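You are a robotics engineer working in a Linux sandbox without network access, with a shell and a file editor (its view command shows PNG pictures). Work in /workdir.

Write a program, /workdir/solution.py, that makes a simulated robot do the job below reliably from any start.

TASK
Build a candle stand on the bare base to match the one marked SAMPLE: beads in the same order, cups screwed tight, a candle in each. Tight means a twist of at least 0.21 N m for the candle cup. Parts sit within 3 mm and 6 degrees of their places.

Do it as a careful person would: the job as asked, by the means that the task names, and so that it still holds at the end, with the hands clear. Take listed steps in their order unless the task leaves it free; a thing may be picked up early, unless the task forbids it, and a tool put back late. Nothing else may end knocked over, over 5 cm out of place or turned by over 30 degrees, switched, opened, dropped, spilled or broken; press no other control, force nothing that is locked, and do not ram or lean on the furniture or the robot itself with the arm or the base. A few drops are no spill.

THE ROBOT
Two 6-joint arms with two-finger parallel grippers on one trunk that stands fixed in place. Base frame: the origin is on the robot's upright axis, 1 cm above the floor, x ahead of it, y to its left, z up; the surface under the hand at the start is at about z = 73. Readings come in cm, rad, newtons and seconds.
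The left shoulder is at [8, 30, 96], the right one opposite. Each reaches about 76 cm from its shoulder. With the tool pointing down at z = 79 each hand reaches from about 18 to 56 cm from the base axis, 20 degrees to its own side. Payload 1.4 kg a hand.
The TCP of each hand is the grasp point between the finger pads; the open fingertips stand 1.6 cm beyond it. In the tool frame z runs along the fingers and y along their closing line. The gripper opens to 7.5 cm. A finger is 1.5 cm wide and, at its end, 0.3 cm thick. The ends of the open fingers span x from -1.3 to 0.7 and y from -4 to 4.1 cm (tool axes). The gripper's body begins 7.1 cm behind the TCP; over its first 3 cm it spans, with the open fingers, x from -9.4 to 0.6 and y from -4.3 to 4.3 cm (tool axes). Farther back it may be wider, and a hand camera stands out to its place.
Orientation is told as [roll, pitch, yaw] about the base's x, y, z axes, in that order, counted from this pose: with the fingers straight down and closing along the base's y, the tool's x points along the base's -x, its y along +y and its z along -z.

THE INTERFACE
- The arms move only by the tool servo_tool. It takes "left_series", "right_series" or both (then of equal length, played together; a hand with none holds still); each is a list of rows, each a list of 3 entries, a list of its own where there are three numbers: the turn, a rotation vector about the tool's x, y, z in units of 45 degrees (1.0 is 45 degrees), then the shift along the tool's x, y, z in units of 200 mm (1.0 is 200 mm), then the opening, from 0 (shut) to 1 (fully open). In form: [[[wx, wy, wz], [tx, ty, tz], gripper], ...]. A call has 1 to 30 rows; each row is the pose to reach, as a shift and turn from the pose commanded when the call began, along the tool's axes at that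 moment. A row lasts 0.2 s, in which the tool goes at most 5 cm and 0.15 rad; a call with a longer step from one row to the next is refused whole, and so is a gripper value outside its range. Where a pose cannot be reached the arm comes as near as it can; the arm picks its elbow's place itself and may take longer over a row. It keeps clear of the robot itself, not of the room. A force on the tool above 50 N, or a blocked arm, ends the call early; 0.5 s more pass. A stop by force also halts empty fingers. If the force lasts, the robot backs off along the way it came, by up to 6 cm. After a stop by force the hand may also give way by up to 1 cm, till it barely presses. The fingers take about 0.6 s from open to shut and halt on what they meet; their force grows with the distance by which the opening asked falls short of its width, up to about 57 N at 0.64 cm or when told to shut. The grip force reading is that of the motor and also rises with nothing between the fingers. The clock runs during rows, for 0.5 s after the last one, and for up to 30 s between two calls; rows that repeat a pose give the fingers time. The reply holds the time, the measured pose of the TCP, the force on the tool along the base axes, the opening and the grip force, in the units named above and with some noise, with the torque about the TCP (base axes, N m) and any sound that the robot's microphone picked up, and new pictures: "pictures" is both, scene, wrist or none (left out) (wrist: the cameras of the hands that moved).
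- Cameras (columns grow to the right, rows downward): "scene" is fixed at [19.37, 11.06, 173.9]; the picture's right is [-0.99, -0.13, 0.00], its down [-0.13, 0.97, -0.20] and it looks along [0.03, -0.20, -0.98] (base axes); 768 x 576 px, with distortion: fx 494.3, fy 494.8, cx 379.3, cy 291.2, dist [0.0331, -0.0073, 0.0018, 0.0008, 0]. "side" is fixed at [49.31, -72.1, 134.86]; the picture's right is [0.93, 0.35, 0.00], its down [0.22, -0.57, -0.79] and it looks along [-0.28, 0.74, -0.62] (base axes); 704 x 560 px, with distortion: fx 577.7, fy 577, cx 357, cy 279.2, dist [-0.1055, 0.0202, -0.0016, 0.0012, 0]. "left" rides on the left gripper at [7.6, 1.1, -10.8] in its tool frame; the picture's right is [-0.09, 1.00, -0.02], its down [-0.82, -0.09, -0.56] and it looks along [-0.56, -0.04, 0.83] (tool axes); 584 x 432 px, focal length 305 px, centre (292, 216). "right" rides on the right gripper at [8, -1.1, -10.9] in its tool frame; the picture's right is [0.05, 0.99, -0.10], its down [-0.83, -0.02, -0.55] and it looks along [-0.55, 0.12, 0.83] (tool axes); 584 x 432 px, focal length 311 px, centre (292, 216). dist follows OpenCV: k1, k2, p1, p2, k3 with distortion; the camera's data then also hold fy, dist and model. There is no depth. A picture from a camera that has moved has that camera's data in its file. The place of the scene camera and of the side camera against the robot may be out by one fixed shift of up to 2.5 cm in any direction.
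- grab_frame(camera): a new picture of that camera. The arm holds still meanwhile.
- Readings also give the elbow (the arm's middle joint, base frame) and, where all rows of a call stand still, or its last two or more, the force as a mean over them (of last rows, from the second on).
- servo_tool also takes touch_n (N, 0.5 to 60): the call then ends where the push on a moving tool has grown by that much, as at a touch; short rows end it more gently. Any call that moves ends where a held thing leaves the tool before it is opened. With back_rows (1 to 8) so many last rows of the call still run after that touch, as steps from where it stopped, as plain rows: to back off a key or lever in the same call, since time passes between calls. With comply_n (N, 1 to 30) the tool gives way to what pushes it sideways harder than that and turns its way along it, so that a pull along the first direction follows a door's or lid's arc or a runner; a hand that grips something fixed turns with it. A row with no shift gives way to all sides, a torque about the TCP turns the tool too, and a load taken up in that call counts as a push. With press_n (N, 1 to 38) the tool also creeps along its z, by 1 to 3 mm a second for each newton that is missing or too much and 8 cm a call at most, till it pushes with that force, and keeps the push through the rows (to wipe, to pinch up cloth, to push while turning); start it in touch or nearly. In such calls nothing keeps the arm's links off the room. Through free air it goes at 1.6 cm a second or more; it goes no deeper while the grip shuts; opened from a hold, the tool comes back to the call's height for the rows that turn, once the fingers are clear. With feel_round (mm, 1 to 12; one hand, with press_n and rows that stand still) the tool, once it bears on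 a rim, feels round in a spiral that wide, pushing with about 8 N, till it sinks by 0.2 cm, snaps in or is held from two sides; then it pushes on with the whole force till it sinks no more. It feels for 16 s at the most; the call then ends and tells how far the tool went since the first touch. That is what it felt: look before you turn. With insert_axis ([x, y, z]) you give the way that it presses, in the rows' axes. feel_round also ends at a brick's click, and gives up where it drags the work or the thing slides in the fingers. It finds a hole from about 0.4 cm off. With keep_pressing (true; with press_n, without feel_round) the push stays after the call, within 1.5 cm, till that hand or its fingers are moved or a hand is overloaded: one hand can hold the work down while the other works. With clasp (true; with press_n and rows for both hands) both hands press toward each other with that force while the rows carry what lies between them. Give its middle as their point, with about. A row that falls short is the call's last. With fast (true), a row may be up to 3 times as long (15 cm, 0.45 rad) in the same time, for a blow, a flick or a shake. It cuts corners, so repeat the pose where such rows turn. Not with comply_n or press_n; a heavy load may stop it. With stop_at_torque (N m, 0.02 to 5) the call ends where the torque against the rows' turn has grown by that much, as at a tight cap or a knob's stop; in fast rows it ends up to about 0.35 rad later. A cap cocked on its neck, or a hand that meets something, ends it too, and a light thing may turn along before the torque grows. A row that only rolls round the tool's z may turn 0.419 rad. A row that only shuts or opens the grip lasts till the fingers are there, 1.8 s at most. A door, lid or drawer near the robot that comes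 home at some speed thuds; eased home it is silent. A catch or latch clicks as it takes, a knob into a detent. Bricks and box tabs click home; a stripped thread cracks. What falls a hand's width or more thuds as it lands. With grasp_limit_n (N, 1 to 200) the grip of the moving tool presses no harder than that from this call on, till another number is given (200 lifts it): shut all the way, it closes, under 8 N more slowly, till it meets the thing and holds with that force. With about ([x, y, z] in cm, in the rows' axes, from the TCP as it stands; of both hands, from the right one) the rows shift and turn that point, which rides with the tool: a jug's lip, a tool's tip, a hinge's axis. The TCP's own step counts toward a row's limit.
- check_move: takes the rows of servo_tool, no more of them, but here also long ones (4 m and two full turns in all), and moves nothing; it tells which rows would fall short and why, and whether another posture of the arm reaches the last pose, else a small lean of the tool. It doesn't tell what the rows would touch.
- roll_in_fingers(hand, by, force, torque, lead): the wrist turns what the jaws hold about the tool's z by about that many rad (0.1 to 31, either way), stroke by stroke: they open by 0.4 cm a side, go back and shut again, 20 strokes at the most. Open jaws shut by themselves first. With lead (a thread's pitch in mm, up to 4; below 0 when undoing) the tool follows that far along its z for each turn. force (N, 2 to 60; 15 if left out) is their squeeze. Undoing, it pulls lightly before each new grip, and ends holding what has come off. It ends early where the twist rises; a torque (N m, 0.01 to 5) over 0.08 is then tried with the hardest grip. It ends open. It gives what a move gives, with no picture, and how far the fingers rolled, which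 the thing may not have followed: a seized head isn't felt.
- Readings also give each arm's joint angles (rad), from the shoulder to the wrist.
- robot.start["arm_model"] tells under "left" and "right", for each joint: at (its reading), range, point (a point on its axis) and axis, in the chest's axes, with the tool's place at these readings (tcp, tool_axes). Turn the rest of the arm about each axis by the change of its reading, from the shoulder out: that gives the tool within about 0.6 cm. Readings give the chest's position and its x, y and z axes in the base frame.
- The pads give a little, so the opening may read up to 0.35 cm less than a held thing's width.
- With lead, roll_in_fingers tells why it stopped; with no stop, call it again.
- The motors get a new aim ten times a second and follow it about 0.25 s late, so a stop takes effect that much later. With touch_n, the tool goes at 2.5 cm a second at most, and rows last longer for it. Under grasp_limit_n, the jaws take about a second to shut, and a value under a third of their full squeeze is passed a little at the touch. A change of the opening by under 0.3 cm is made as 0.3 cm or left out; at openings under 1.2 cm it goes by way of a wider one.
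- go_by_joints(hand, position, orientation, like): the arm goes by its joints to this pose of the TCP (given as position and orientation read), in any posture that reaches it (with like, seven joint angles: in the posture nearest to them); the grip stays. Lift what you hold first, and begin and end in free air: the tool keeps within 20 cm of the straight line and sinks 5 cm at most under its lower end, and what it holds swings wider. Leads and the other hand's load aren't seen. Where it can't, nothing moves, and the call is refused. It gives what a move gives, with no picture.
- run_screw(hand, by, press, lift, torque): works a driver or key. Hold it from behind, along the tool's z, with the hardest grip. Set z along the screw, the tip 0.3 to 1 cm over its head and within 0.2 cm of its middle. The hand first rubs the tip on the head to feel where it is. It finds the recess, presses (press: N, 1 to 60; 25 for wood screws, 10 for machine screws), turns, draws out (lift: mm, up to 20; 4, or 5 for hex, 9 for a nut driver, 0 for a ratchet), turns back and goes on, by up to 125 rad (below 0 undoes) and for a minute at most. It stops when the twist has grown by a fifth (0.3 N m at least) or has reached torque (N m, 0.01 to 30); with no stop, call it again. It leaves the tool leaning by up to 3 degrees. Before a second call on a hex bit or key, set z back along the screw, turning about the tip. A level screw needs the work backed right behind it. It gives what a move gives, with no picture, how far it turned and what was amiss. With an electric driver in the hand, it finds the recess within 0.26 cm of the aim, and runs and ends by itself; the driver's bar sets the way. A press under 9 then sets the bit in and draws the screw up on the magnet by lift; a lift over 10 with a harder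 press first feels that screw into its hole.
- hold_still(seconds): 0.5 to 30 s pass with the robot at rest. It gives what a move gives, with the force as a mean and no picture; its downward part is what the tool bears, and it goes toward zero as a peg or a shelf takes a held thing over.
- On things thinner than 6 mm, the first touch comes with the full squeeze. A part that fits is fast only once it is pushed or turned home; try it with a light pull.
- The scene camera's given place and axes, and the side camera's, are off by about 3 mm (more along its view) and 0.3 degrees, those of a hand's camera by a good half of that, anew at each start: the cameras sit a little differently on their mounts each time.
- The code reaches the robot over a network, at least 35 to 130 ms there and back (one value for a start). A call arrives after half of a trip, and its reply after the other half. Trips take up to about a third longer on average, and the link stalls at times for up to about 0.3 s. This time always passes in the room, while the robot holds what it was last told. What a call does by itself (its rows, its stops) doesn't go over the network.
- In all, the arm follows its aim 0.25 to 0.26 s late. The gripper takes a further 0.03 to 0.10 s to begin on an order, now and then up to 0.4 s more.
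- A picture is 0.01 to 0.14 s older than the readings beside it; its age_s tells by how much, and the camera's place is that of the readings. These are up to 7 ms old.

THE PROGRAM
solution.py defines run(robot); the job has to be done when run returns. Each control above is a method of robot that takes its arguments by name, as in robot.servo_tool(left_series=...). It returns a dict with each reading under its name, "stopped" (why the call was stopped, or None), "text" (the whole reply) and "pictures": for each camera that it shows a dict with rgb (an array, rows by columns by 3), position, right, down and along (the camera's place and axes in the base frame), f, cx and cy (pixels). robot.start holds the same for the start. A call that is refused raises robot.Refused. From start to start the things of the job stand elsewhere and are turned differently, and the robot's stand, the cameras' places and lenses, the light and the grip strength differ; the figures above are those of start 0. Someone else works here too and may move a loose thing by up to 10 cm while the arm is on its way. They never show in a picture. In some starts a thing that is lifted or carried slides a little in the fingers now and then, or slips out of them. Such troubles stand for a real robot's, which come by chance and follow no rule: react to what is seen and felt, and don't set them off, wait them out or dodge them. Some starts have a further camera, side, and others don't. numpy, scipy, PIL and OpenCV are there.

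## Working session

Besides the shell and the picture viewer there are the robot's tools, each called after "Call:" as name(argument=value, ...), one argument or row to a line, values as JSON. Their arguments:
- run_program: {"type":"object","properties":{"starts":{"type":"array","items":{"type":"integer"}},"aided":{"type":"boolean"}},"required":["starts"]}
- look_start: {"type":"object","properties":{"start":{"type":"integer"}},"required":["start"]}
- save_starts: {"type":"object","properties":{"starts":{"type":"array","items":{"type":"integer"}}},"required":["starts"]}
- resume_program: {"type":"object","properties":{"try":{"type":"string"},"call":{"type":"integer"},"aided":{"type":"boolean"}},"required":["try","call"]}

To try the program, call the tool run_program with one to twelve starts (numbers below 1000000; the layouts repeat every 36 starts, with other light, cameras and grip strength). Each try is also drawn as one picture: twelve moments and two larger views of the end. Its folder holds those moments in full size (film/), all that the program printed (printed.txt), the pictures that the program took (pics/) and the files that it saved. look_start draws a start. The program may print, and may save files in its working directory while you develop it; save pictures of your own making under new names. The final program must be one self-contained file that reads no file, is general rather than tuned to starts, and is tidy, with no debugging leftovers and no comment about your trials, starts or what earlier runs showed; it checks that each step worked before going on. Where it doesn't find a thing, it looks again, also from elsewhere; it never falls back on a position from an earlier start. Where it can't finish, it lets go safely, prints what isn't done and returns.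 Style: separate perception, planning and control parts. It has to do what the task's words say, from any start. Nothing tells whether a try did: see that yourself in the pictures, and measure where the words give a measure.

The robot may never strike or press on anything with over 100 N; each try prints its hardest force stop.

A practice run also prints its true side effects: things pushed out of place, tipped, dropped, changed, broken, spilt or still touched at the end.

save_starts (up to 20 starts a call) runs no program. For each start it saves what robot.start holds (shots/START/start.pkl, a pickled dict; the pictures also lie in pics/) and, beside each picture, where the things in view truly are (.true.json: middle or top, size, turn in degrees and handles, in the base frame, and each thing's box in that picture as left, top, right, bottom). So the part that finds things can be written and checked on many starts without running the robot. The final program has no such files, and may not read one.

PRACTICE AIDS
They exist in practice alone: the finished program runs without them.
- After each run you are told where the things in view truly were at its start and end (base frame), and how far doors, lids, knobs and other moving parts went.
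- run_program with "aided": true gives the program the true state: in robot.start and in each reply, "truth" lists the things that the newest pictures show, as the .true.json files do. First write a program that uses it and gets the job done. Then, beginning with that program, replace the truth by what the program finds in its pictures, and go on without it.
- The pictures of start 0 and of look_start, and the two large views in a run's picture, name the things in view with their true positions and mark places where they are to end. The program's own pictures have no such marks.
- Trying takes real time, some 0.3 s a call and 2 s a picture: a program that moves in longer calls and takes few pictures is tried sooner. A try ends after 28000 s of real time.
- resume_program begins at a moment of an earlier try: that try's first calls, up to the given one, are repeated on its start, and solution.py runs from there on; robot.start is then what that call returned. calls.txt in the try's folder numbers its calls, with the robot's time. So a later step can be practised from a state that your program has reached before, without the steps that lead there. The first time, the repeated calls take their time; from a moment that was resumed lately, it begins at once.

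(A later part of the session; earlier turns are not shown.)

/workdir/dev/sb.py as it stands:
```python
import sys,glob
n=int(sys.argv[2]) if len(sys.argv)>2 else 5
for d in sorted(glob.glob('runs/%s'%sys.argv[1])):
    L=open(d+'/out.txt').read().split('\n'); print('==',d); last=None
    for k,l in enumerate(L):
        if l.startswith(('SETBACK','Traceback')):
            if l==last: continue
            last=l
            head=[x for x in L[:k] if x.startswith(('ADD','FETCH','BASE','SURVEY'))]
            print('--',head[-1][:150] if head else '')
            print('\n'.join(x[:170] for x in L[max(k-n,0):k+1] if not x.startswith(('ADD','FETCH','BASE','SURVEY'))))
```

Call:
run_program(
  starts=[229,230,231,232,233,234,235,236,237,238,240,245],
  aided=true,
)

```text
start 229: the program ran to its end; ended at 1368 s after 737 calls; force stops 0; side effects: none; picture: runs/033_start229/film.png
truly, at the start (base frame, cm): bare stand base middle [38.1, -9.8, 80.2], turned 175.0 degrees; crystal bead middle [41.3, 10.4, 75.9], turned 28.0 degrees; pearl bead middle [24.4, -34.8, 75.9], turned -176.0 degrees; wax candle middle [40.0, -40.7, 78.1], turned 15.0 degrees; metal bead middle [67.9, 4.6, 75.9], turned -135.0 degrees; pearl bead middle [53.7, -11.1, 75.9], turned -73.0 degrees; crystal bead middle [37.3, -27.6, 75.9], turned -143.0 degrees; metal bead middle [53.4, 4.2, 75.9], turned 180.0 degrees; wax candle middle [45.9, -26.0, 78.1], turned 132.0 degrees; crystal bead middle [40.2, 3.9, 75.9], turned -122.0 degrees; pearl bead middle [40.3, 24.9, 75.9], turned -144.0 degrees; wax candle middle [35.3, -18.0, 78.1], turned 137.0 degrees; candle cup middle [47.4, 19.9, 76.1], turned -64.0 degrees; candle cup middle [67.1, 10.6, 76.1], turned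 33.0 degrees; candle cup middle [55.4, -5.2, 76.1], turned 21.0 degrees; earring box middle [51.8, 39.7, 75.8], turned -135.0 degrees
truly, at the end (base frame, cm): bare stand base middle [37.8, -10.1, 80.2], turned 176.0 degrees; crystal bead middle [37.8, -10.1, 81.8], turned 115.0 degrees; pearl bead middle [46.1, -10.7, 79.7], turned -88.0 degrees; wax candle middle [29.5, -9.5, 85.2], turned 75.0 degrees; metal bead middle [37.8, -10.1, 83.8], turned 167.0 degrees; pearl bead middle [29.4, -9.4, 79.7], turned 53.0 degrees; crystal bead middle [46.1, -10.6, 77.6], turned -61.0 degrees; metal bead middle [37.8, -10.1, 77.6], turned -31.0 degrees; wax candle middle [37.8, -10.1, 89.3], turned 158.0 degrees; crystal bead middle [29.5, -9.4, 77.6], turned -94.0 degrees; pearl bead middle [37.8, -10.1, 79.7], turned 164.0 degrees; wax candle middle [46.1, -10.7, 85.2], turned -160.0 degrees; candle cup middle [29.5, -9.4, 82.0], turned -176.0 degrees; candle cup middle [37.8, -10.1, 86.2], turned 6.0 degrees; candle cup middle [46.1, -10.7, 82.0], turned -154.0 degrees; earring box middle [51.8, 39.7, 75.8], turned -135.0 degrees
truly, parts that move: pink mailer right inner wall turns from 90 (shut) to 0 (open) degrees: 0 at the start, 0 to 0 on the way, 0 at the end
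Done: the stand matches the sample.

start 230: the program ran to its end; ended at 1273 s after 722 calls; force stops 0; side effects: none; picture: runs/033_start230/film.png
truly, at the start (base frame, cm): bare stand base middle [48.4, 12.4, 79.0], turned 92.0 degrees; crystal bead middle [35.7, 38.9, 74.6], turned -49.0 degrees; pearl bead middle [45.0, 34.7, 74.6], turned 175.0 degrees; wax candle middle [37.9, 19.7, 76.8], turned 80.0 degrees; metal bead middle [63.0, 10.2, 74.6], turned -59.0 degrees; pearl bead middle [34.1, 27.6, 74.6], turned -121.0 degrees; crystal bead middle [30.6, 24.9, 74.6], turned 14.0 degrees; metal bead middle [55.6, 17.7, 74.6], turned 14.0 degrees; wax candle middle [44.3, -16.9, 76.8], turned -101.0 degrees; crystal bead middle [56.6, -5.2, 74.6], turned 2.0 degrees; pearl bead middle [52.0, 27.6, 74.6], turned 111.0 degrees; wax candle middle [37.6, -6.4, 76.8], turned 172.0 degrees; candle cup middle [66.2, 19.7, 74.8], turned 178.0 degrees; candle cup middle [45.5, 45.4, 74.8], turned -92.0 degrees; candle cup middle [72.5, 0.2, 74.8], turned -54.0 degrees
truly, at the end (base frame, cm): bare stand base middle [43.5, 11.0, 79.0], turned 72.0 degrees; crystal bead middle [46.2, 19.1, 76.3], turned -80.0 degrees; pearl bead middle [46.2, 19.2, 78.5], turned 151.0 degrees; wax candle middle [41.0, 2.7, 84.2], turned 45.0 degrees; metal bead middle [43.6, 11.0, 82.8], turned -82.0 degrees; pearl bead middle [41.0, 2.7, 78.5], turned -172.0 degrees; crystal bead middle [40.9, 2.8, 76.3], turned -56.0 degrees; metal bead middle [43.6, 11.0, 76.3], turned 77.0 degrees; wax candle middle [43.6, 11.0, 88.5], turned -149.0 degrees; crystal bead middle [43.6, 11.0, 80.6], turned 55.0 degrees; pearl bead middle [43.5, 11.0, 78.5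], turned 92.0 degrees; wax candle middle [46.2, 19.2, 84.2], turned -139.0 degrees; candle cup middle [46.2, 19.2, 80.9], turned 150.0 degrees; candle cup middle [40.9, 2.7, 80.9], turned -167.0 degrees; candle cup middle [43.5, 11.0, 85.2], turned -84.0 degrees; earring box middle [36.9, 63.0, 74.3], turned -115.0 degrees
Done: the stand matches the sample.

start 231: the program ran to its end; ended at 1280 s after 680 calls; force stops 0; side effects: none; picture: runs/033_start231/film.png
truly, at the start (base frame, cm): 
truly, at the end (base frame, cm): 
Done: the stand matches the sample.

start 232: the program ran to its end; ended at 1461 s after 803 calls; force stops 0; side effects: none; picture: runs/033_start232/film.png
truly, at the start (base frame, cm): bare stand base middle [45.0, -10.4, 78.9], turned -38.0 degrees; crystal bead middle [40.4, -37.0, 74.7], turned 9.0 degrees; pearl bead middle [41.6, 5.1, 74.7], turned 155.0 degrees; wax candle middle [58.5, -34.2, 76.8], turned -175.0 degrees; metal bead middle [57.4, -5.6, 74.7], turned -3.0 degrees; pearl bead middle [57.5, -25.5, 74.7], turned -96.0 degrees; crystal bead middle [49.6, 23.0, 74.7], turned -1.0 degrees; metal bead middle [69.0, -3.7, 74.7], turned 16.0 degrees; wax candle middle [53.8, -39.8, 76.8], turned 6.0 degrees; crystal bead middle [30.3, 18.7, 74.7], turned -171.0 degrees; pearl bead middle [53.9, 13.0, 74.7], turned 171.0 degrees; wax candle middle [46.7, -28.0, 76.8], turned -29.0 degrees; candle cup middle [64.0, -13.1, 74.9], turned 159.0 degrees; candle cup middle [67.9, -25.7, 74.9], turned -173.0 degrees; candle cup middle [38.4, 13.1, 74.9], turned -160.0 degrees; earring box middle [39.8, 38.1, 76.7], turned -113.0 degrees
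truly, at the end (base frame, cm): bare stand base middle [42.3, -11.2, 78.9], turned -55.0 degrees; crystal bead middle [46.9, -17.9, 76.3], turned 38.0 degrees; pearl bead middle [46.9, -17.9, 78.4], turned -172.0 degrees; wax candle middle [42.4, -11.3, 87.8], turned -38.0 degrees; metal bead middle [42.4, -11.2, 76.3], turned 2.0 degrees; pearl bead middle [37.7, -4.5, 78.4], turned -150.0 degrees; crystal bead middle [42.4, -11.2, 80.4], turned -25.0 degrees; metal bead middle [42.4, -11.2, 82.4], turned 21.0 degrees; wax candle middle [37.7, -4.5, 83.7], turned 101.0 degrees; crystal bead middle [37.7, -4.5, 76.3], turned -166.0 degrees; pearl bead middle [42.3, -11.2, 78.4], turned -127.0 degrees; wax candle middle [46.9, -17.9, 83.7], turned -15.0 degrees; candle cup middle [37.7, -4.5, 80.6], turned 147.0 degrees; candle cup middle [42.3, -11.2, 84.7], turned -84.0 degrees; candle cup middle [47.0, -17.9, 80.6], turned 154.0 degrees; earring box middle [39.8, 38.1, 76.7], turned -113.0 degrees
truly, parts that move: pink mailer right front ear turns from 90 (shut) to 0 (open) degrees: -0 at the start, -0 to -0 on the way, -0 at the end
Done: the stand matches the sample.

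start 233: the program ran to its end; ended at 1211 s after 728 calls; force stops 0; side effects: none; picture: runs/033_start233/film.png
truly, at the start (base frame, cm): bare stand base middle [42.5, 9.1, 78.6], turned -80.0 degrees; crystal bead middle [34.2, 37.1, 74.4], turned -169.0 degrees; pearl bead middle [45.1, 27.1, 74.4], turned 111.0 degrees; wax candle middle [27.1, -9.1, 76.5], turned -36.0 degrees; metal bead middle [51.1, 14.2, 74.4], turned 137.0 degrees; pearl bead middle [56.1, 26.9, 74.4], turned -52.0 degrees; crystal bead middle [33.9, 28.9, 74.4], turned -7.0 degrees; metal bead middle [36.2, -11.4, 74.4], turned -29.0 degrees; wax candle middle [57.0, -21.2, 76.5], turned 172.0 degrees; crystal bead middle [35.1, -2.1, 74.4], turned -89.0 degrees; pearl bead middle [38.4, 24.5, 74.4], turned -20.0 degrees; wax candle middle [52.8, 8.8, 76.5], turned -70.0 degrees; candle cup middle [61.6, 9.7, 74.6], turned -9.0 degrees; candle cup middle [46.7, -7.0, 74.6], turned 100.0 degrees; candle cup middle [44.3, 33.9, 74.6], turned -177.0 degrees
truly, at the end (base frame, cm): bare stand base middle [37.4, 11.2, 78.6], turned -46.0 degrees; crystal bead middle [31.8, 17.0, 76.0], turned -146.0 degrees; pearl bead middle [31.8, 17.1, 78.1], turned 152.0 degrees; wax candle middle [43.1, 5.3, 83.4], turned -8.0 degrees; metal bead middle [37.4, 11.2, 76.0], turned 53.0 degrees; pearl bead middle [37.5, 11.2, 78.1], turned -1.0 degrees; crystal bead middle [43.1, 5.3, 76.0], turned -37.0 degrees; metal bead middle [37.5, 11.2, 82.1], turned -94.0 degrees; wax candle middle [37.4, 11.2, 87.5], turned -110.0 degrees; crystal bead middle [37.5, 11.2, 80.1], turned -70.0 degrees; pearl bead middle [43.1, 5.3, 78.1], turned -45.0 degrees; wax candle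 middle [31.8, 17.1, 83.4], turned -163.0 degrees; candle cup middle [37.4, 11.2, 84.4], turned -150.0 degrees; candle cup middle [31.8, 17.1, 80.3], turned -173.0 degrees; candle cup middle [43.1, 5.3, 80.3], turned -14.0 degrees; earring box middle [39.7, 59.3, 74.3], turned -116.0 degrees
Done: the stand matches the sample.

start 234: the program ran to its end; ended at 1563 s after 896 calls; force stops 0; side effects: none; picture: runs/033_start234/film.png
truly, at the start (base frame, cm): bare stand base middle [48.6, 1.3, 80.2], turned -95.0 degrees; crystal bead middle [37.3, 35.9, 76.0], turned -36.0 degrees; pearl bead middle [43.6, 46.8, 76.0], turned -121.0 degrees; wax candle middle [33.0, -9.5, 78.1], turned -114.0 degrees; metal bead middle [37.6, 18.7, 76.0], turned 135.0 degrees; pearl bead middle [46.5, -17.0, 76.0], turned -175.0 degrees; crystal bead middle [41.6, 26.3, 76.0], turned 113.0 degrees; metal bead middle [47.4, 28.5, 76.0], turned -164.0 degrees; wax candle middle [61.0, -10.0, 78.1], turned -77.0 degrees; crystal bead middle [33.1, -1.3, 76.0], turned 32.0 degrees; pearl bead middle [56.4, 22.1, 76.0], turned 137.0 degrees; wax candle middle [60.7, 11.0, 78.1], turned 50.0 degrees; candle cup middle [47.8, 22.0, 76.2], turned -20.0 degrees; candle cup middle [38.7, 9.0, 76.2], turned 88.0 degrees; candle cup middle [65.5, 29.0, 76.2], turned 142.0 degrees; earring box middle [42.7, 55.4, 75.8], turned -65.0 degrees
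truly, at the end (base frame, cm): bare stand base middle [39.4, -12.7, 80.2], turned -102.0 degrees; crystal bead middle [39.4, -12.7, 81.8], turned -127.0 degrees; pearl bead middle [39.4, -12.8, 79.7], turned 178.0 degrees; wax candle middle [37.6, -20.8, 85.1], turned 165.0 degrees; metal bead middle [39.4, -12.8, 77.6], turned 77.0 degrees; pearl bead middle [37.6, -20.7, 79.7], turned -176.0 degrees; crystal bead middle [41.2, -4.6, 77.6], turned 46.0 degrees; metal bead middle [39.4, -12.7, 83.8], turned 105.0 degrees; wax candle middle [41.2, -4.6, 85.1], turned -17.0 degrees; crystal bead middle [37.5, -20.8, 77.6], turned -12.0 degrees; pearl bead middle [41.2, -4.6, 79.7], turned 91.0 degrees; wax candle middle [39.4, -12.7, 89.2], turned 6.0 degrees; candle cup middle [41.2, -4.7, 82.0], turned -60.0 degrees; candle cup middle [37.6, -20.8, 82.0], turned 46.0 degrees; candle cup middle [39.4, -12.7, 86.1], turned 45.0 degrees; earring box middle [42.7, 55.4, 75.8], turned -65.0 degrees
Done: the stand matches the sample.

start 235: the program ran to its end; ended at 1379 s after 776 calls; force stops 0; side effects: none; picture: runs/033_start235/film.png
truly, at the start (base frame, cm): bare stand base middle [33.0, -8.0, 78.9], turned 30.0 degrees; crystal bead middle [25.4, 10.5, 74.6], turned -124.0 degrees; pearl bead middle [20.1, 16.7, 74.6], turned 67.0 degrees; wax candle middle [53.3, -16.6, 76.8], turned 71.0 degrees; metal bead middle [39.8, 4.2, 74.6], turned -179.0 degrees; pearl bead middle [18.9, 7.8, 74.6], turned 179.0 degrees; crystal bead middle [38.6, 18.6, 74.6], turned -119.0 degrees; metal bead middle [30.9, 8.0, 74.6], turned -91.0 degrees; wax candle middle [60.0, -17.6, 76.8], turned -76.0 degrees; crystal bead middle [46.2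, 13.3, 74.6], turned 100.0 degrees; pearl bead middle [46.4, 30.7, 74.6], turned 42.0 degrees; wax candle middle [49.8, -10.1, 76.8], turned 170.0 degrees; candle cup middle [36.1, 14.3, 74.8], turned 97.0 degrees; candle cup middle [36.9, 26.3, 74.8], turned -121.0 degrees; candle cup middle [42.4, -20.1, 74.8], turned -125.0 degrees; sample candle stand middle [60.4, -3.0, 82.5], turned -73.0 degrees
truly, at the end (base frame, cm): bare stand base middle [33.0, -7.9, 78.9], turned 30.0 degrees; crystal bead middle [25.8, -12.1, 76.3], turned 124.0 degrees; pearl bead middle [40.3, -3.7, 78.4], turned 3.0 degrees; wax candle middle [40.3, -3.7, 83.9], turned 139.0 degrees; metal bead middle [33.0, -7.9, 82.6], turned 160.0 degrees; pearl bead middle [25.8, -12.1, 78.4], turned 105.0 degrees; crystal bead middle [40.3, -3.7, 76.3], turned 128.0 degrees; metal bead middle [33.0, -7.9, 76.3], turned -109.0 degrees; wax candle middle [33.1, -7.9, 88.1], turned -5.0 degrees; crystal bead middle [33.0, -7.9, 80.5], turned 65.0 degrees; pearl bead middle [33.1, -7.9, 78.4], turned 78.0 degrees; wax candle middle [25.8, -12.1, 83.9], turned 144.0 degrees; candle cup middle [40.3, -3.7, 80.7], turned 87.0 degrees; candle cup middle [33.0, -7.9, 84.9], turned 67.0 degrees; candle cup middle [25.8, -12.1, 80.7], turned 88.0 degrees; earring box middle [25.5, 52.8, 74.4], turned -52.0 degrees
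Done: the stand matches the sample.

start 236: the program ran to its end; ended at 1289 s after 714 calls; force stops 0; side effects: none; picture: runs/033_start236/film.png
truly, at the start (base frame, cm): bare stand base middle [54.7, -10.0, 79.3], turned -113.0 degrees; crystal bead middle [62.1, -24.6, 74.9], turned 131.0 degrees; pearl bead middle [47.1, 8.3, 74.9], turned 61.0 degrees; wax candle middle [50.7, -29.9, 77.2], turned -23.0 degrees; metal bead middle [57.0, 11.6, 74.9], turned 172.0 degrees; pearl bead middle [59.9, -34.8, 74.9], turned -54.0 degrees; crystal bead middle [34.3, 3.7, 74.9], turned -132.0 degrees; metal bead middle [51.9, 22.8, 74.9], turned -76.0 degrees; wax candle middle [41.4, -18.8, 77.2], turned 40.0 degrees; crystal bead middle [40.8, 18.9, 74.9], turned -177.0 degrees; pearl bead middle [41.0, 1.5, 74.9], turned -33.0 degrees; wax candle middle [41.7, -6.2, 77.2], turned -79.0 degrees; candle cup middle [32.5, 19.2, 75.2], turned -23.0 degrees; candle cup middle [50.8, 2.3, 75.2], turned 15.0 degrees; candle cup middle [44.4, -26.2, 75.2], turned -78.0 degrees; earring box middle [39.6, 43.8, 74.7], turned -19.0 degrees
truly, at the end (base frame, cm): bare stand base middle [43.0, 29.7, 79.3], turned -173.0 degrees; crystal bead middle [43.0, 29.6, 80.9], turned 163.0 degrees; pearl bead middle [51.5, 30.7, 78.8], turned 90.0 degrees; wax candle middle [50.7, -29.9, 77.2], turned -23.0 degrees; metal bead middle [43.0, 29.7, 83.0], turned -64.0 degrees; pearl bead middle [43.0, 29.6, 78.8], turned 137.0 degrees; crystal bead middle [51.5, 30.7, 76.7], turned -88.0 degrees; metal bead middle [43.0, 29.6, 76.7], turned -21.0 degrees; wax candle middle [41.4, -18.8, 77.2], turned 40.0 degrees; crystal bead middle [34.7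, 28.5, 76.7], turned 138.0 degrees; pearl bead middle [34.7, 28.5, 78.8], turned -98.0 degrees; wax candle middle [41.4, -5.6, 77.2], turned -57.0 degrees; candle cup middle [34.7, 28.6, 81.1], turned -6.0 degrees; candle cup middle [55.6, 35.5, 75.5], turned -16.0 degrees; candle cup middle [44.4, -26.2, 75.2], turned -78.0 degrees; earring box middle [39.6, 43.8, 74.7], turned -19.0 degrees
truly, parts that move: pink mailer right front ear turns from 90 (shut) to 0 (open) degrees: -0 at the start, -0 to -0 on the way, -0 at the end
Looking again: the cup isn't on its rod.
Looking again: no hand can get at the cup.
Looking again: no hand can get at the cup.
Looking again: no hand can get at the cup.
Looking again: no hand can get at the cup.
Not done: cup (rod 3), tighten (rod 3), cup (rod 2), tighten (rod 2), candle (rod 1), candle (rod 3), candle (rod 2).

start 237: the program ran to its end; ended at 1437 s after 805 calls; force stops 0; side effects: none; picture: runs/033_start237/film.png
truly, at the start (base frame, cm): bare stand base middle [61.0, -8.0, 79.1], turned -174.0 degrees; crystal bead middle [35.6, -8.1, 74.7], turned 102.0 degrees; pearl bead middle [52.2, -26.7, 74.7], turned -97.0 degrees; wax candle middle [72.6, -33.5, 76.9], turned 83.0 degrees; metal bead middle [43.0, 0.1, 74.7], turned -57.0 degrees; pearl bead middle [41.2, -15.3, 74.7], turned 59.0 degrees; crystal bead middle [45.8, 24.7, 74.7], turned 1.0 degrees; metal bead middle [35.5, -26.7, 74.7], turned -43.0 degrees; wax candle middle [44.1, -23.2, 76.9], turned 64.0 degrees; crystal bead middle [60.0, 8.9, 74.7], turned 66.0 degrees; pearl bead middle [43.4, 15.9, 74.7], turned 112.0 degrees; wax candle middle [50.7, -19.5, 76.9], turned 2.0 degrees; candle cup middle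 [31.5, 21.5, 74.9], turned -93.0 degrees; candle cup middle [65.1, 11.2, 74.9], turned 101.0 degrees; candle cup middle [50.2, 15.3, 74.9], turned 133.0 degrees; earring box middle [42.3, 42.7, 74.5], turned -87.0 degrees
truly, at the end (base frame, cm): bare stand base middle [40.2, 32.2, 79.1], turned -172.0 degrees; crystal bead middle [48.8, 33.4, 76.4], turned 157.0 degrees; pearl bead middle [40.1, 32.2, 78.6], turned 5.0 degrees; wax candle middle [40.2, 32.2, 88.6], turned 172.0 degrees; metal bead middle [40.2, 32.3, 76.4], turned -15.0 degrees; pearl bead middle [48.8, 33.4, 78.6], turned 111.0 degrees; crystal bead middle [31.6, 31.1, 76.4], turned -5.0 degrees; metal bead middle [40.2, 32.3, 82.9], turned 88.0 degrees; wax candle middle [31.6, 31.0, 84.3], turned 145.0 degrees; crystal bead middle [40.2, 32.3, 80.8], turned 79.0 degrees; pearl bead middle [31.5, 31.0, 78.6], turned 74.0 degrees; wax candle middle [48.8, 33.3, 84.3], turned 82.0 degrees; candle cup middle [31.6, 31.0, 81.0], turned 142.0 degrees; candle cup middle [40.2, 32.2, 85.3], turned -29.0 degrees; candle cup middle [48.8, 33.3, 81.0], turned 14.0 degrees; earring box middle [42.3, 42.7, 74.5], turned -87.0 degrees
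truly, parts that move: pink mailer right front ear turns from 90 (shut) to 0 (open) degrees: -0 at the start, -0 to -0 on the way, -0 at the end
Done: the stand matches the sample.

start 238: the program ran to its end; ended at 1202 s after 680 calls; force stops 0; side effects: none; picture: runs/033_start238/film.png
truly, at the start (base frame, cm): bare stand base middle [35.9, 10.3, 79.2], turned -172.0 degrees; crystal bead middle [32.2, 17.1, 74.6], turned 175.0 degrees; pearl bead middle [41.0, 25.1, 74.6], turned 23.0 degrees; wax candle middle [44.4, 0.0, 76.9], turned -133.0 degrees; metal bead middle [40.0, -16.2, 74.6], turned 21.0 degrees; pearl bead middle [31.0, 28.8, 74.6], turned 112.0 degrees; crystal bead middle [47.9, 4.1, 74.6], turned -70.0 degrees; metal bead middle [52.9, 20.8, 74.6], turned 149.0 degrees; wax candle middle [53.9, -12.0, 76.9], turned -131.0 degrees; crystal bead middle [38.3, 30.6, 74.6], turned -163.0 degrees; pearl bead middle [26.9, 26.5, 74.6], turned -176.0 degrees; wax candle middle [33.4, -7.5, 76.9], turned -57.0 degrees; candle cup middle [45.9, 31.4, 74.9], turned 106.0 degrees; candle cup middle [40.8, 47.1, 74.9], turned 60.0 degrees; candle cup middle [55.1, 4.4, 74.9], turned 155.0 degrees; earring box middle [29.4, 60.7, 74.4], turned -42.0 degrees
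truly, at the end (base frame, cm): bare stand base middle [36.8, 11.0, 79.2], turned -171.0 degrees; crystal bead middle [28.2, 9.5, 76.4], turned 39.0 degrees; pearl bead middle [36.7, 10.9, 78.6], turned -6.0 degrees; wax candle middle [45.4, 12.4, 84.3], turned -59.0 degrees; metal bead middle [36.8, 11.0, 83.0], turned 112.0 degrees; pearl bead middle [45.4, 12.4, 78.6], turned 91.0 degrees; crystal bead middle [36.8, 11.0, 80.8], turned -132.0 degrees; metal bead middle [36.8, 11.0, 76.4], turned 158.0 degrees; wax candle middle [36.8, 11.0, 88.7], turned -7.0 degrees; crystal bead middle [45.3, 12.4, 76.4], turned -159.0 degrees; pearl bead middle [28.2, 9.6, 78.6], turned 87.0 degrees; wax candle middle [28.1, 9.7, 84.3], turned -46.0 degrees; candle cup middle [45.4, 12.4, 81.0], turned 78.0 degrees; candle cup middle [28.1, 9.6, 81.0], turned -62.0 degrees; candle cup middle [36.8, 11.0, 85.4], turned 112.0 degrees; earring box middle [29.4, 60.7, 74.4], turned -42.0 degrees
Done: the stand matches the sample.

start 240: the program ran to its end; ended at 1422 s after 800 calls; force stops 0; side effects: none; picture: runs/033_start240/film.png
truly, at the start (base frame, cm): bare stand base middle [47.9, 3.9, 78.8], turned -70.0 degrees; crystal bead middle [65.9, 7.7, 74.4], turned -82.0 degrees; pearl bead middle [29.9, 27.2, 74.4], turned -103.0 degrees; wax candle middle [47.3, -12.9, 76.6], turned 28.0 degrees; metal bead middle [46.6, -19.6, 74.4], turned 119.0 degrees; pearl bead middle [63.3, 19.6, 74.4], turned 59.0 degrees; crystal bead middle [41.5, 36.5, 74.4], turned 76.0 degrees; metal bead middle [67.9, 0.7, 74.4], turned -59.0 degrees; wax candle middle [38.6, -5.1, 76.6], turned -77.0 degrees; crystal bead middle [54.5, 37.8, 74.4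], turned -70.0 degrees; pearl bead middle [51.0, 18.1, 74.4], turned 28.0 degrees; wax candle middle [36.5, 15.4, 76.6], turned 180.0 degrees; candle cup middle [38.3, -10.7, 74.6], turned -1.0 degrees; candle cup middle [41.9, 27.6, 74.6], turned 158.0 degrees; candle cup middle [32.3, 1.2, 74.6], turned -69.0 degrees
truly, at the end (base frame, cm): bare stand base middle [39.2, 14.0, 78.8], turned -85.0 degrees; crystal bead middle [39.2, 14.0, 80.4], turned -61.0 degrees; pearl bead middle [39.8, 5.6, 78.2], turned -159.0 degrees; wax candle middle [39.2, 14.0, 88.1], turned 23.0 degrees; metal bead middle [39.2, 14.0, 76.1], turned 11.0 degrees; pearl bead middle [39.2, 14.0, 78.2], turned 71.0 degrees; crystal bead middle [39.8, 5.6, 76.1], turned 13.0 degrees; metal bead middle [39.2, 14.0, 82.5], turned 126.0 degrees; wax candle middle [38.5, 22.5, 83.8], turned -13.0 degrees; crystal bead middle [38.5, 22.5, 76.1], turned -40.0 degrees; pearl bead middle [38.5, 22.5, 78.2], turned 53.0 degrees; wax candle middle [39.9, 5.6, 83.8], turned -159.0 degrees; candle cup middle [39.2, 14.0, 84.9], turned -3.0 degrees; candle cup middle [39.9, 5.5, 80.6], turned -59.0 degrees; candle cup middle [38.5, 22.5, 80.6], turned -157.0 degrees; earring box middle [41.8, 55.8, 75.6], turned -136.0 degrees
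Looking again: there is no room to put the metal down.
Done: the stand matches the sample.

start 245: the program ran to its end; ended at 1419 s after 810 calls; force stops 0; side effects: none; picture: runs/033_start245/film.png
truly, at the start (base frame, cm): bare stand base middle [39.1, 6.4, 78.9], turned 10.0 degrees; crystal bead middle [71.6, -0.9, 74.4], turned -36.0 degrees; pearl bead middle [41.4, 17.0, 74.4], turned -87.0 degrees; wax candle middle [50.4, -11.9, 76.7], turned -161.0 degrees; metal bead middle [45.5, -11.0, 74.4], turned -113.0 degrees; pearl bead middle [49.3, 18.5, 74.4], turned -58.0 degrees; crystal bead middle [29.0, 18.9, 74.4], turned -54.0 degrees; metal bead middle [51.7, 42.3, 74.4], turned -68.0 degrees; wax candle middle [62.9, 5.2, 76.7], turned -69.0 degrees; crystal bead middle [43.3, 32.8, 74.4], turned 13.0 degrees; pearl bead middle [39.3, 39.8, 74.4], turned -3.0 degrees; wax candle middle [34.3, -13.2, 76.7], turned -136.0 degrees; candle cup middle [57.4, 22.1, 74.6], turned 169.0 degrees; candle cup middle [32.3, 25.6, 74.6], turned 65.0 degrees; candle cup middle [53.4, 36.7, 74.6], turned 126.0 degrees
truly, at the end (base frame, cm): bare stand base middle [40.1, 6.1, 78.9], turned 42.0 degrees; crystal bead middle [40.1, 6.1, 80.5], turned -14.0 degrees; pearl bead middle [46.6, 11.9, 78.4], turned -61.0 degrees; wax candle middle [46.6, 12.0, 84.1], turned -113.0 degrees; metal bead middle [40.1, 6.1, 82.7], turned 102.0 degrees; pearl bead middle [40.1, 6.2, 78.4], turned -154.0 degrees; crystal bead middle [33.6, 0.2, 76.2], turned -75.0 degrees; metal bead middle [40.0, 6.2, 76.2], turned 167.0 degrees; wax candle middle [40.1, 6.0, 88.5], turned -60.0 degrees; crystal bead middle [46.6, 12.0, 76.2],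 turned -15.0 degrees; pearl bead middle [33.6, 0.3, 78.4], turned -66.0 degrees; wax candle middle [33.5, 0.3, 84.1], turned -37.0 degrees; candle cup middle [40.1, 6.1, 85.2], turned 33.0 degrees; candle cup middle [33.6, 0.2, 80.8], turned -162.0 degrees; candle cup middle [46.6, 12.0, 80.8], turned -99.0 degrees; earring box middle [33.0, 67.3, 74.1], turned -102.0 degrees
Looking again: a pearl is not where it was.
Looking again: there is no room to put the crystal down.
Done: the stand matches the sample.
```

```bash
cd /workdir && ls && wc -l src/* && python3 dev/sb.py '033*' 25 | cut -c1-260 | head -220
```

```text
built.py
dev
pics
runs
shots
solution.py
src
start0
view
   181 src/a_geometry.py
   200 src/b_shapes.py
   255 src/c_pictures.py
   141 src/d1_calibration.py
   462 src/d2_scene.py
   400 src/e_planning.py
    73 src/f_motion.py
   465 src/g_arm.py
   203 src/h_job.py
  2380 total
== runs/033_start229
== runs/033_start230
== runs/033_start231
== runs/033_start232
== runs/033_start233
== runs/033_start234
== runs/033_start235
== runs/033_start236
-- ADD 2 cup left [49.93  2.37] t 717
    settle [ 0.06 -0.06  0.  ] [-0.14 -0.15  0.39 -0.47 -0.1   1.23]
    settle [-0.02  0.04  0.16] [-0.12 -0.06  0.02 -0.04  0.02  1.1 ]
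    settle [ 0.08 -0.08 -0.01] [-0.09  0.09 -0.22  0.1  -0.05  1.03]
    settle [-0.17 -0.01 -0.1 ] [-0.13 -0.12  0.28 -0.26 -0.11  0.96]
    settle [0.02 0.23 0.03] [-0.22  0.06 -0.09  0.08  0.02  0.87]
   look #430 base 0.48 n 1 play [-0.01  0.01 -0.01] tb 73.80 sc 1.005
   poised [-0.25 -0.08 -0.48]
    settle [ 0.08  0.01 -0.05] [-0.2  -0.    0.09 -0.26  0.07  0.91]
    settle [-0.04 -0.02  0.08] [-0.21 -0.15  0.26 -0.36  0.01  0.88]
   look #433 base 0.49 n 1 play [-0.    0.   -0.01] tb 73.82 sc 1.005
   poised [ 0.03  0.06 -0.52]
   look #435 base 0.47 n 1 play [-0.    0.01 -0.01] tb 73.79 sc 1.005
  peck cup [0.03 0.07 0.54] [0.02 0.08 0.54]
   cup #437 turn 200 d 1.0 dz 0.01 [-3.7, -0.5, 4.7] 0.05 T 81.8 39.0 1 [43.0, 29.7] -173.0 0
  pull 0.21
step #441
   align [-0.02 -0.16  0.11] 0.60
   look #442 base 0.45 n 1 play [-0.01  0.   -0.04] tb 73.76 sc 1.005
  on cup 0.05
   align [0.05 0.26 0.1 ] 0.70
   look #444 base 0.55 n 1 play [-0.02  0.   -0.03] tb 73.60 sc 1.005
  on cup 0.09
   align [ 0.04 -0.25  0.12] 0.63
   look #446 base 0.46 n 1 play [-0.01 -0.   -0.01] tb 73.61 sc 1.005
  on cup 0.08
SETBACK the cup isn't on its rod
-- SURVEY #512 5 ca0.76 ca0.76 ca0.72 cu0.52 cu0.44 <20 [54.5  35.75]> cpcc/mpcmcc/cpcc tb 73.67 sc 1.005
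    settle [-0.04 -0.02  0.08] [-0.21 -0.15  0.26 -0.36  0.01  0.88]
   look #433 base 0.49 n 1 play [-0.    0.   -0.01] tb 73.82 sc 1.005
   poised [ 0.03  0.06 -0.52]
   look #435 base 0.47 n 1 play [-0.    0.01 -0.01] tb 73.79 sc 1.005
  peck cup [0.03 0.07 0.54] [0.02 0.08 0.54]
   cup #437 turn 200 d 1.0 dz 0.01 [-3.7, -0.5, 4.7] 0.05 T 81.8 39.0 1 [43.0, 29.7] -173.0 0
  pull 0.21
step #441
   align [-0.02 -0.16  0.11] 0.60
   look #442 base 0.45 n 1 play [-0.01  0.   -0.04] tb 73.76 sc 1.005
  on cup 0.05
   align [0.05 0.26 0.1 ] 0.70
   look #444 base 0.55 n 1 play [-0.02  0.   -0.03] tb 73.60 sc 1.005
  on cup 0.09
   align [ 0.04 -0.25  0.12] 0.63
   look #446 base 0.46 n 1 play [-0.01 -0.   -0.01] tb 73.61 sc 1.005
  on cup 0.08
SETBACK the cup isn't on its rod
plate True [0.43]
stand 0.46
plate False [0.38 0.57]
stand 0.07
stand 0.40
step #512
SETBACK no hand can get at the cup
== runs/033_start237
== runs/033_start238
== runs/033_start240
-- FETCH metal 0 0 right [68.15  0.73] [48.8  14.6  73.13] lean 52
   look #309 base 0.60 n 6 play [ 0.01 -0.04  0.04] tb 73.13 sc 1.008
   poised [ 0.01 -0.13 -0.44]
    settle [ 0.06 -0.04  0.11] [ 0.23 -0.25 -0.57  0.52  0.19  0.22]
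    settle [ 0.   -0.05 -0.01] [ 0.28 -0.18 -0.66  0.57  0.23  0.18]
   look #312 base 0.61 n 6 play [-0.03 -0.04 -0.  ] tb 73.13 sc 1.008
   poised [ 0.02 -0.08 -0.39]
   look #314 base 0.59 n 5 play [-0.01 -0.04  0.01] tb 73.13 sc 1.008
  peck crystal [0.03 0.03 0.89] [0.   0.04 0.88]
  lowered [-0.01  0.11  0.07]
step #317
   look #318 base 0.54 n 6 play [ 0.02 -0.05  0.  ] tb 73.13 sc 1.008
  on crystal 0.52
step #318
   align [-0.08  0.16 -0.21] 0.93
   look #321 base None n 1 play [ 0.02 -0.03  0.01] tb 73.28 sc 1.008
    settle [ 0.03 -0.3   0.06] [ 0.27 -0.6   0.4  -0.03  0.27  0.21]
    settle [ 0.14 -0.08  0.11] [ 0.19 -0.6   0.34 -0.08  0.17  0.18]
   align [ 0.09 -0.17  0.11] 1.19
   look #324 base None n 1 play [-0.09  0.15 -0.02] tb 73.32 sc 1.008
    settle [0.01 0.17 0.03] [ 0.32 -0.48  0.09 -0.05  0.38  0.31]
   look #326 base None n 1 play [-0.06  0.12  0.01] tb 73.34 sc 1.008
  width 2.70
   look #329 base None n 0 play [-0.11  0.22  0.07] tb 73.34 sc 1.008
  held [1.07 0.01 1.1 ] 0.52
SETBACK there is no room to put the metal down
== runs/033_start245
-- ADD 1 pearl left [48.83 18.68] t 310
   look #187 base None n 0 play [-0.01 -0.02 -0.05] tb 73.44 sc 1.034
  held [-0.16  0.01  1.51] 0.52
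   align [-0.07 -0.2   0.06] 2.40
   look #189 base 0.49 n 3 play [ 0.05  0.08 -0.01] tb 73.45 sc 1.034
    settle [-0.02 -0.12 -0.04] [ 0.14 -0.47  0.01  0.09  0.19  0.21]
    settle [-0.07 -0.01 -0.06] [ 0.12 -0.49  0.12  0.03  0.08  0.21]
    settle [-0.01  0.04  0.07] [ 0.12 -0.43 -0.06  0.24  0.13  0.25]
   look #193 base 0.48 n 3 play [-0.05 -0.03 -0.01] tb 73.45 sc 1.034
   poised [ 0.07 -0.17 -0.52]
    settle [ 0.03 -0.01  0.03] [ 0.2  -0.42 -0.12  0.25  0.32  0.28]
   look #195 base 0.47 n 3 play [-0.04 -0.04  0.  ] tb 73.45 sc 1.034
   poised [-0.05  0.01 -0.49]
   look #197 base 0.46 n 3 play [-0.02 -0.02 -0.02] tb 73.47 sc 1.034
  peck metal [ 0.03 -0.    0.75] [0.02 0.01 0.78]
  lowered [-0.09  0.07 -0.01]
step #200
   look #201 base 0.45 n 3 play [ 0.   -0.06 -0.03] tb 73.47 sc 1.034
  on metal 0.52
step #201
   align [0. 0. 0.] 3.62
   look #203 base 0.37 n 3 play [-0.01 -0.03  0.02] tb 73.47 sc 1.034
    settle [-0.07 -0.05  0.05] [ 0.25 -0.69  0.31 -0.03  0.31  0.18]
   align [0.07 0.03 0.07] 1.05
   look #205 base 0.37 n 2 play [-0.06 -0.04 -0.06] tb 73.45 sc 1.034 pea[49 19] 0.08
SETBACK a pearl is not where it was
-- FETCH crystal 0 0 right [71.1  -0.61] [30.8  12.2  73.34] lean 55
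   poised [-0.02  0.01 -0.59]
   look #295 base 0.43 n 2 play [-0.04 -0.06 -0.  ] tb 73.34 sc 1.034
  peck pearl [0.04 0.12 0.99] [0.04 0.08 1.01]
  lowered [-0.    0.06 -0.01]
step #298
   look #299 base 0.41 n 2 play [-0.02 -0.05 -0.02] tb 73.34 sc 1.034
  on pearl 0.49
step #299
   align [ 0.01 -0.07  0.21] 1.22
   look #302 base None n 1 play [-0.    0.01 -0.01] tb 73.33 sc 1.034
    settle [-0.09  0.3   0.41] [ 0.22 -0.33  0.08  0.18  0.21  0.23]
    settle [-0.06  0.14  0.06] [ 0.25 -0.37  0.09  0.21  0.09  0.22]
   align [ 0.16 -0.3  -0.25] 1.04
   look #305 base None n 1 play [-0.11  0.29  0.06] tb 73.30 sc 1.034
    settle [0.17 0.05 0.47] [ 0.3  -0.24 -0.12 -0.05  0.33  0.19]
    settle [0.01 0.01 0.24] [ 0.28 -0.24 -0.29  0.14  0.26  0.18]
   look #308 base None n 1 play [-0.09  0.23  0.04] tb 73.35 sc 1.034
    settle [-0.13  0.01 -0.11] [ 0.28 -0.25 -0.29  0.4   0.13  0.24]
   look #310 base None n 1 play [-0.09  0.14 -0.06] tb 73.37 sc 1.034
  width 2.78
   look #313 base None n 0 play [-0.09  0.18 -0.05] tb 73.37 sc 1.034
  held [ 0.71 -0.05  1.84] 0.49
   align [-1.42  0.77  1.26] 0.74
   look #315 base 0.09 n 2 play [ 0.41 -0.25 -0.01] tb 73.80 sc 1.034
SETBACK there is no room to put the crystal down
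```

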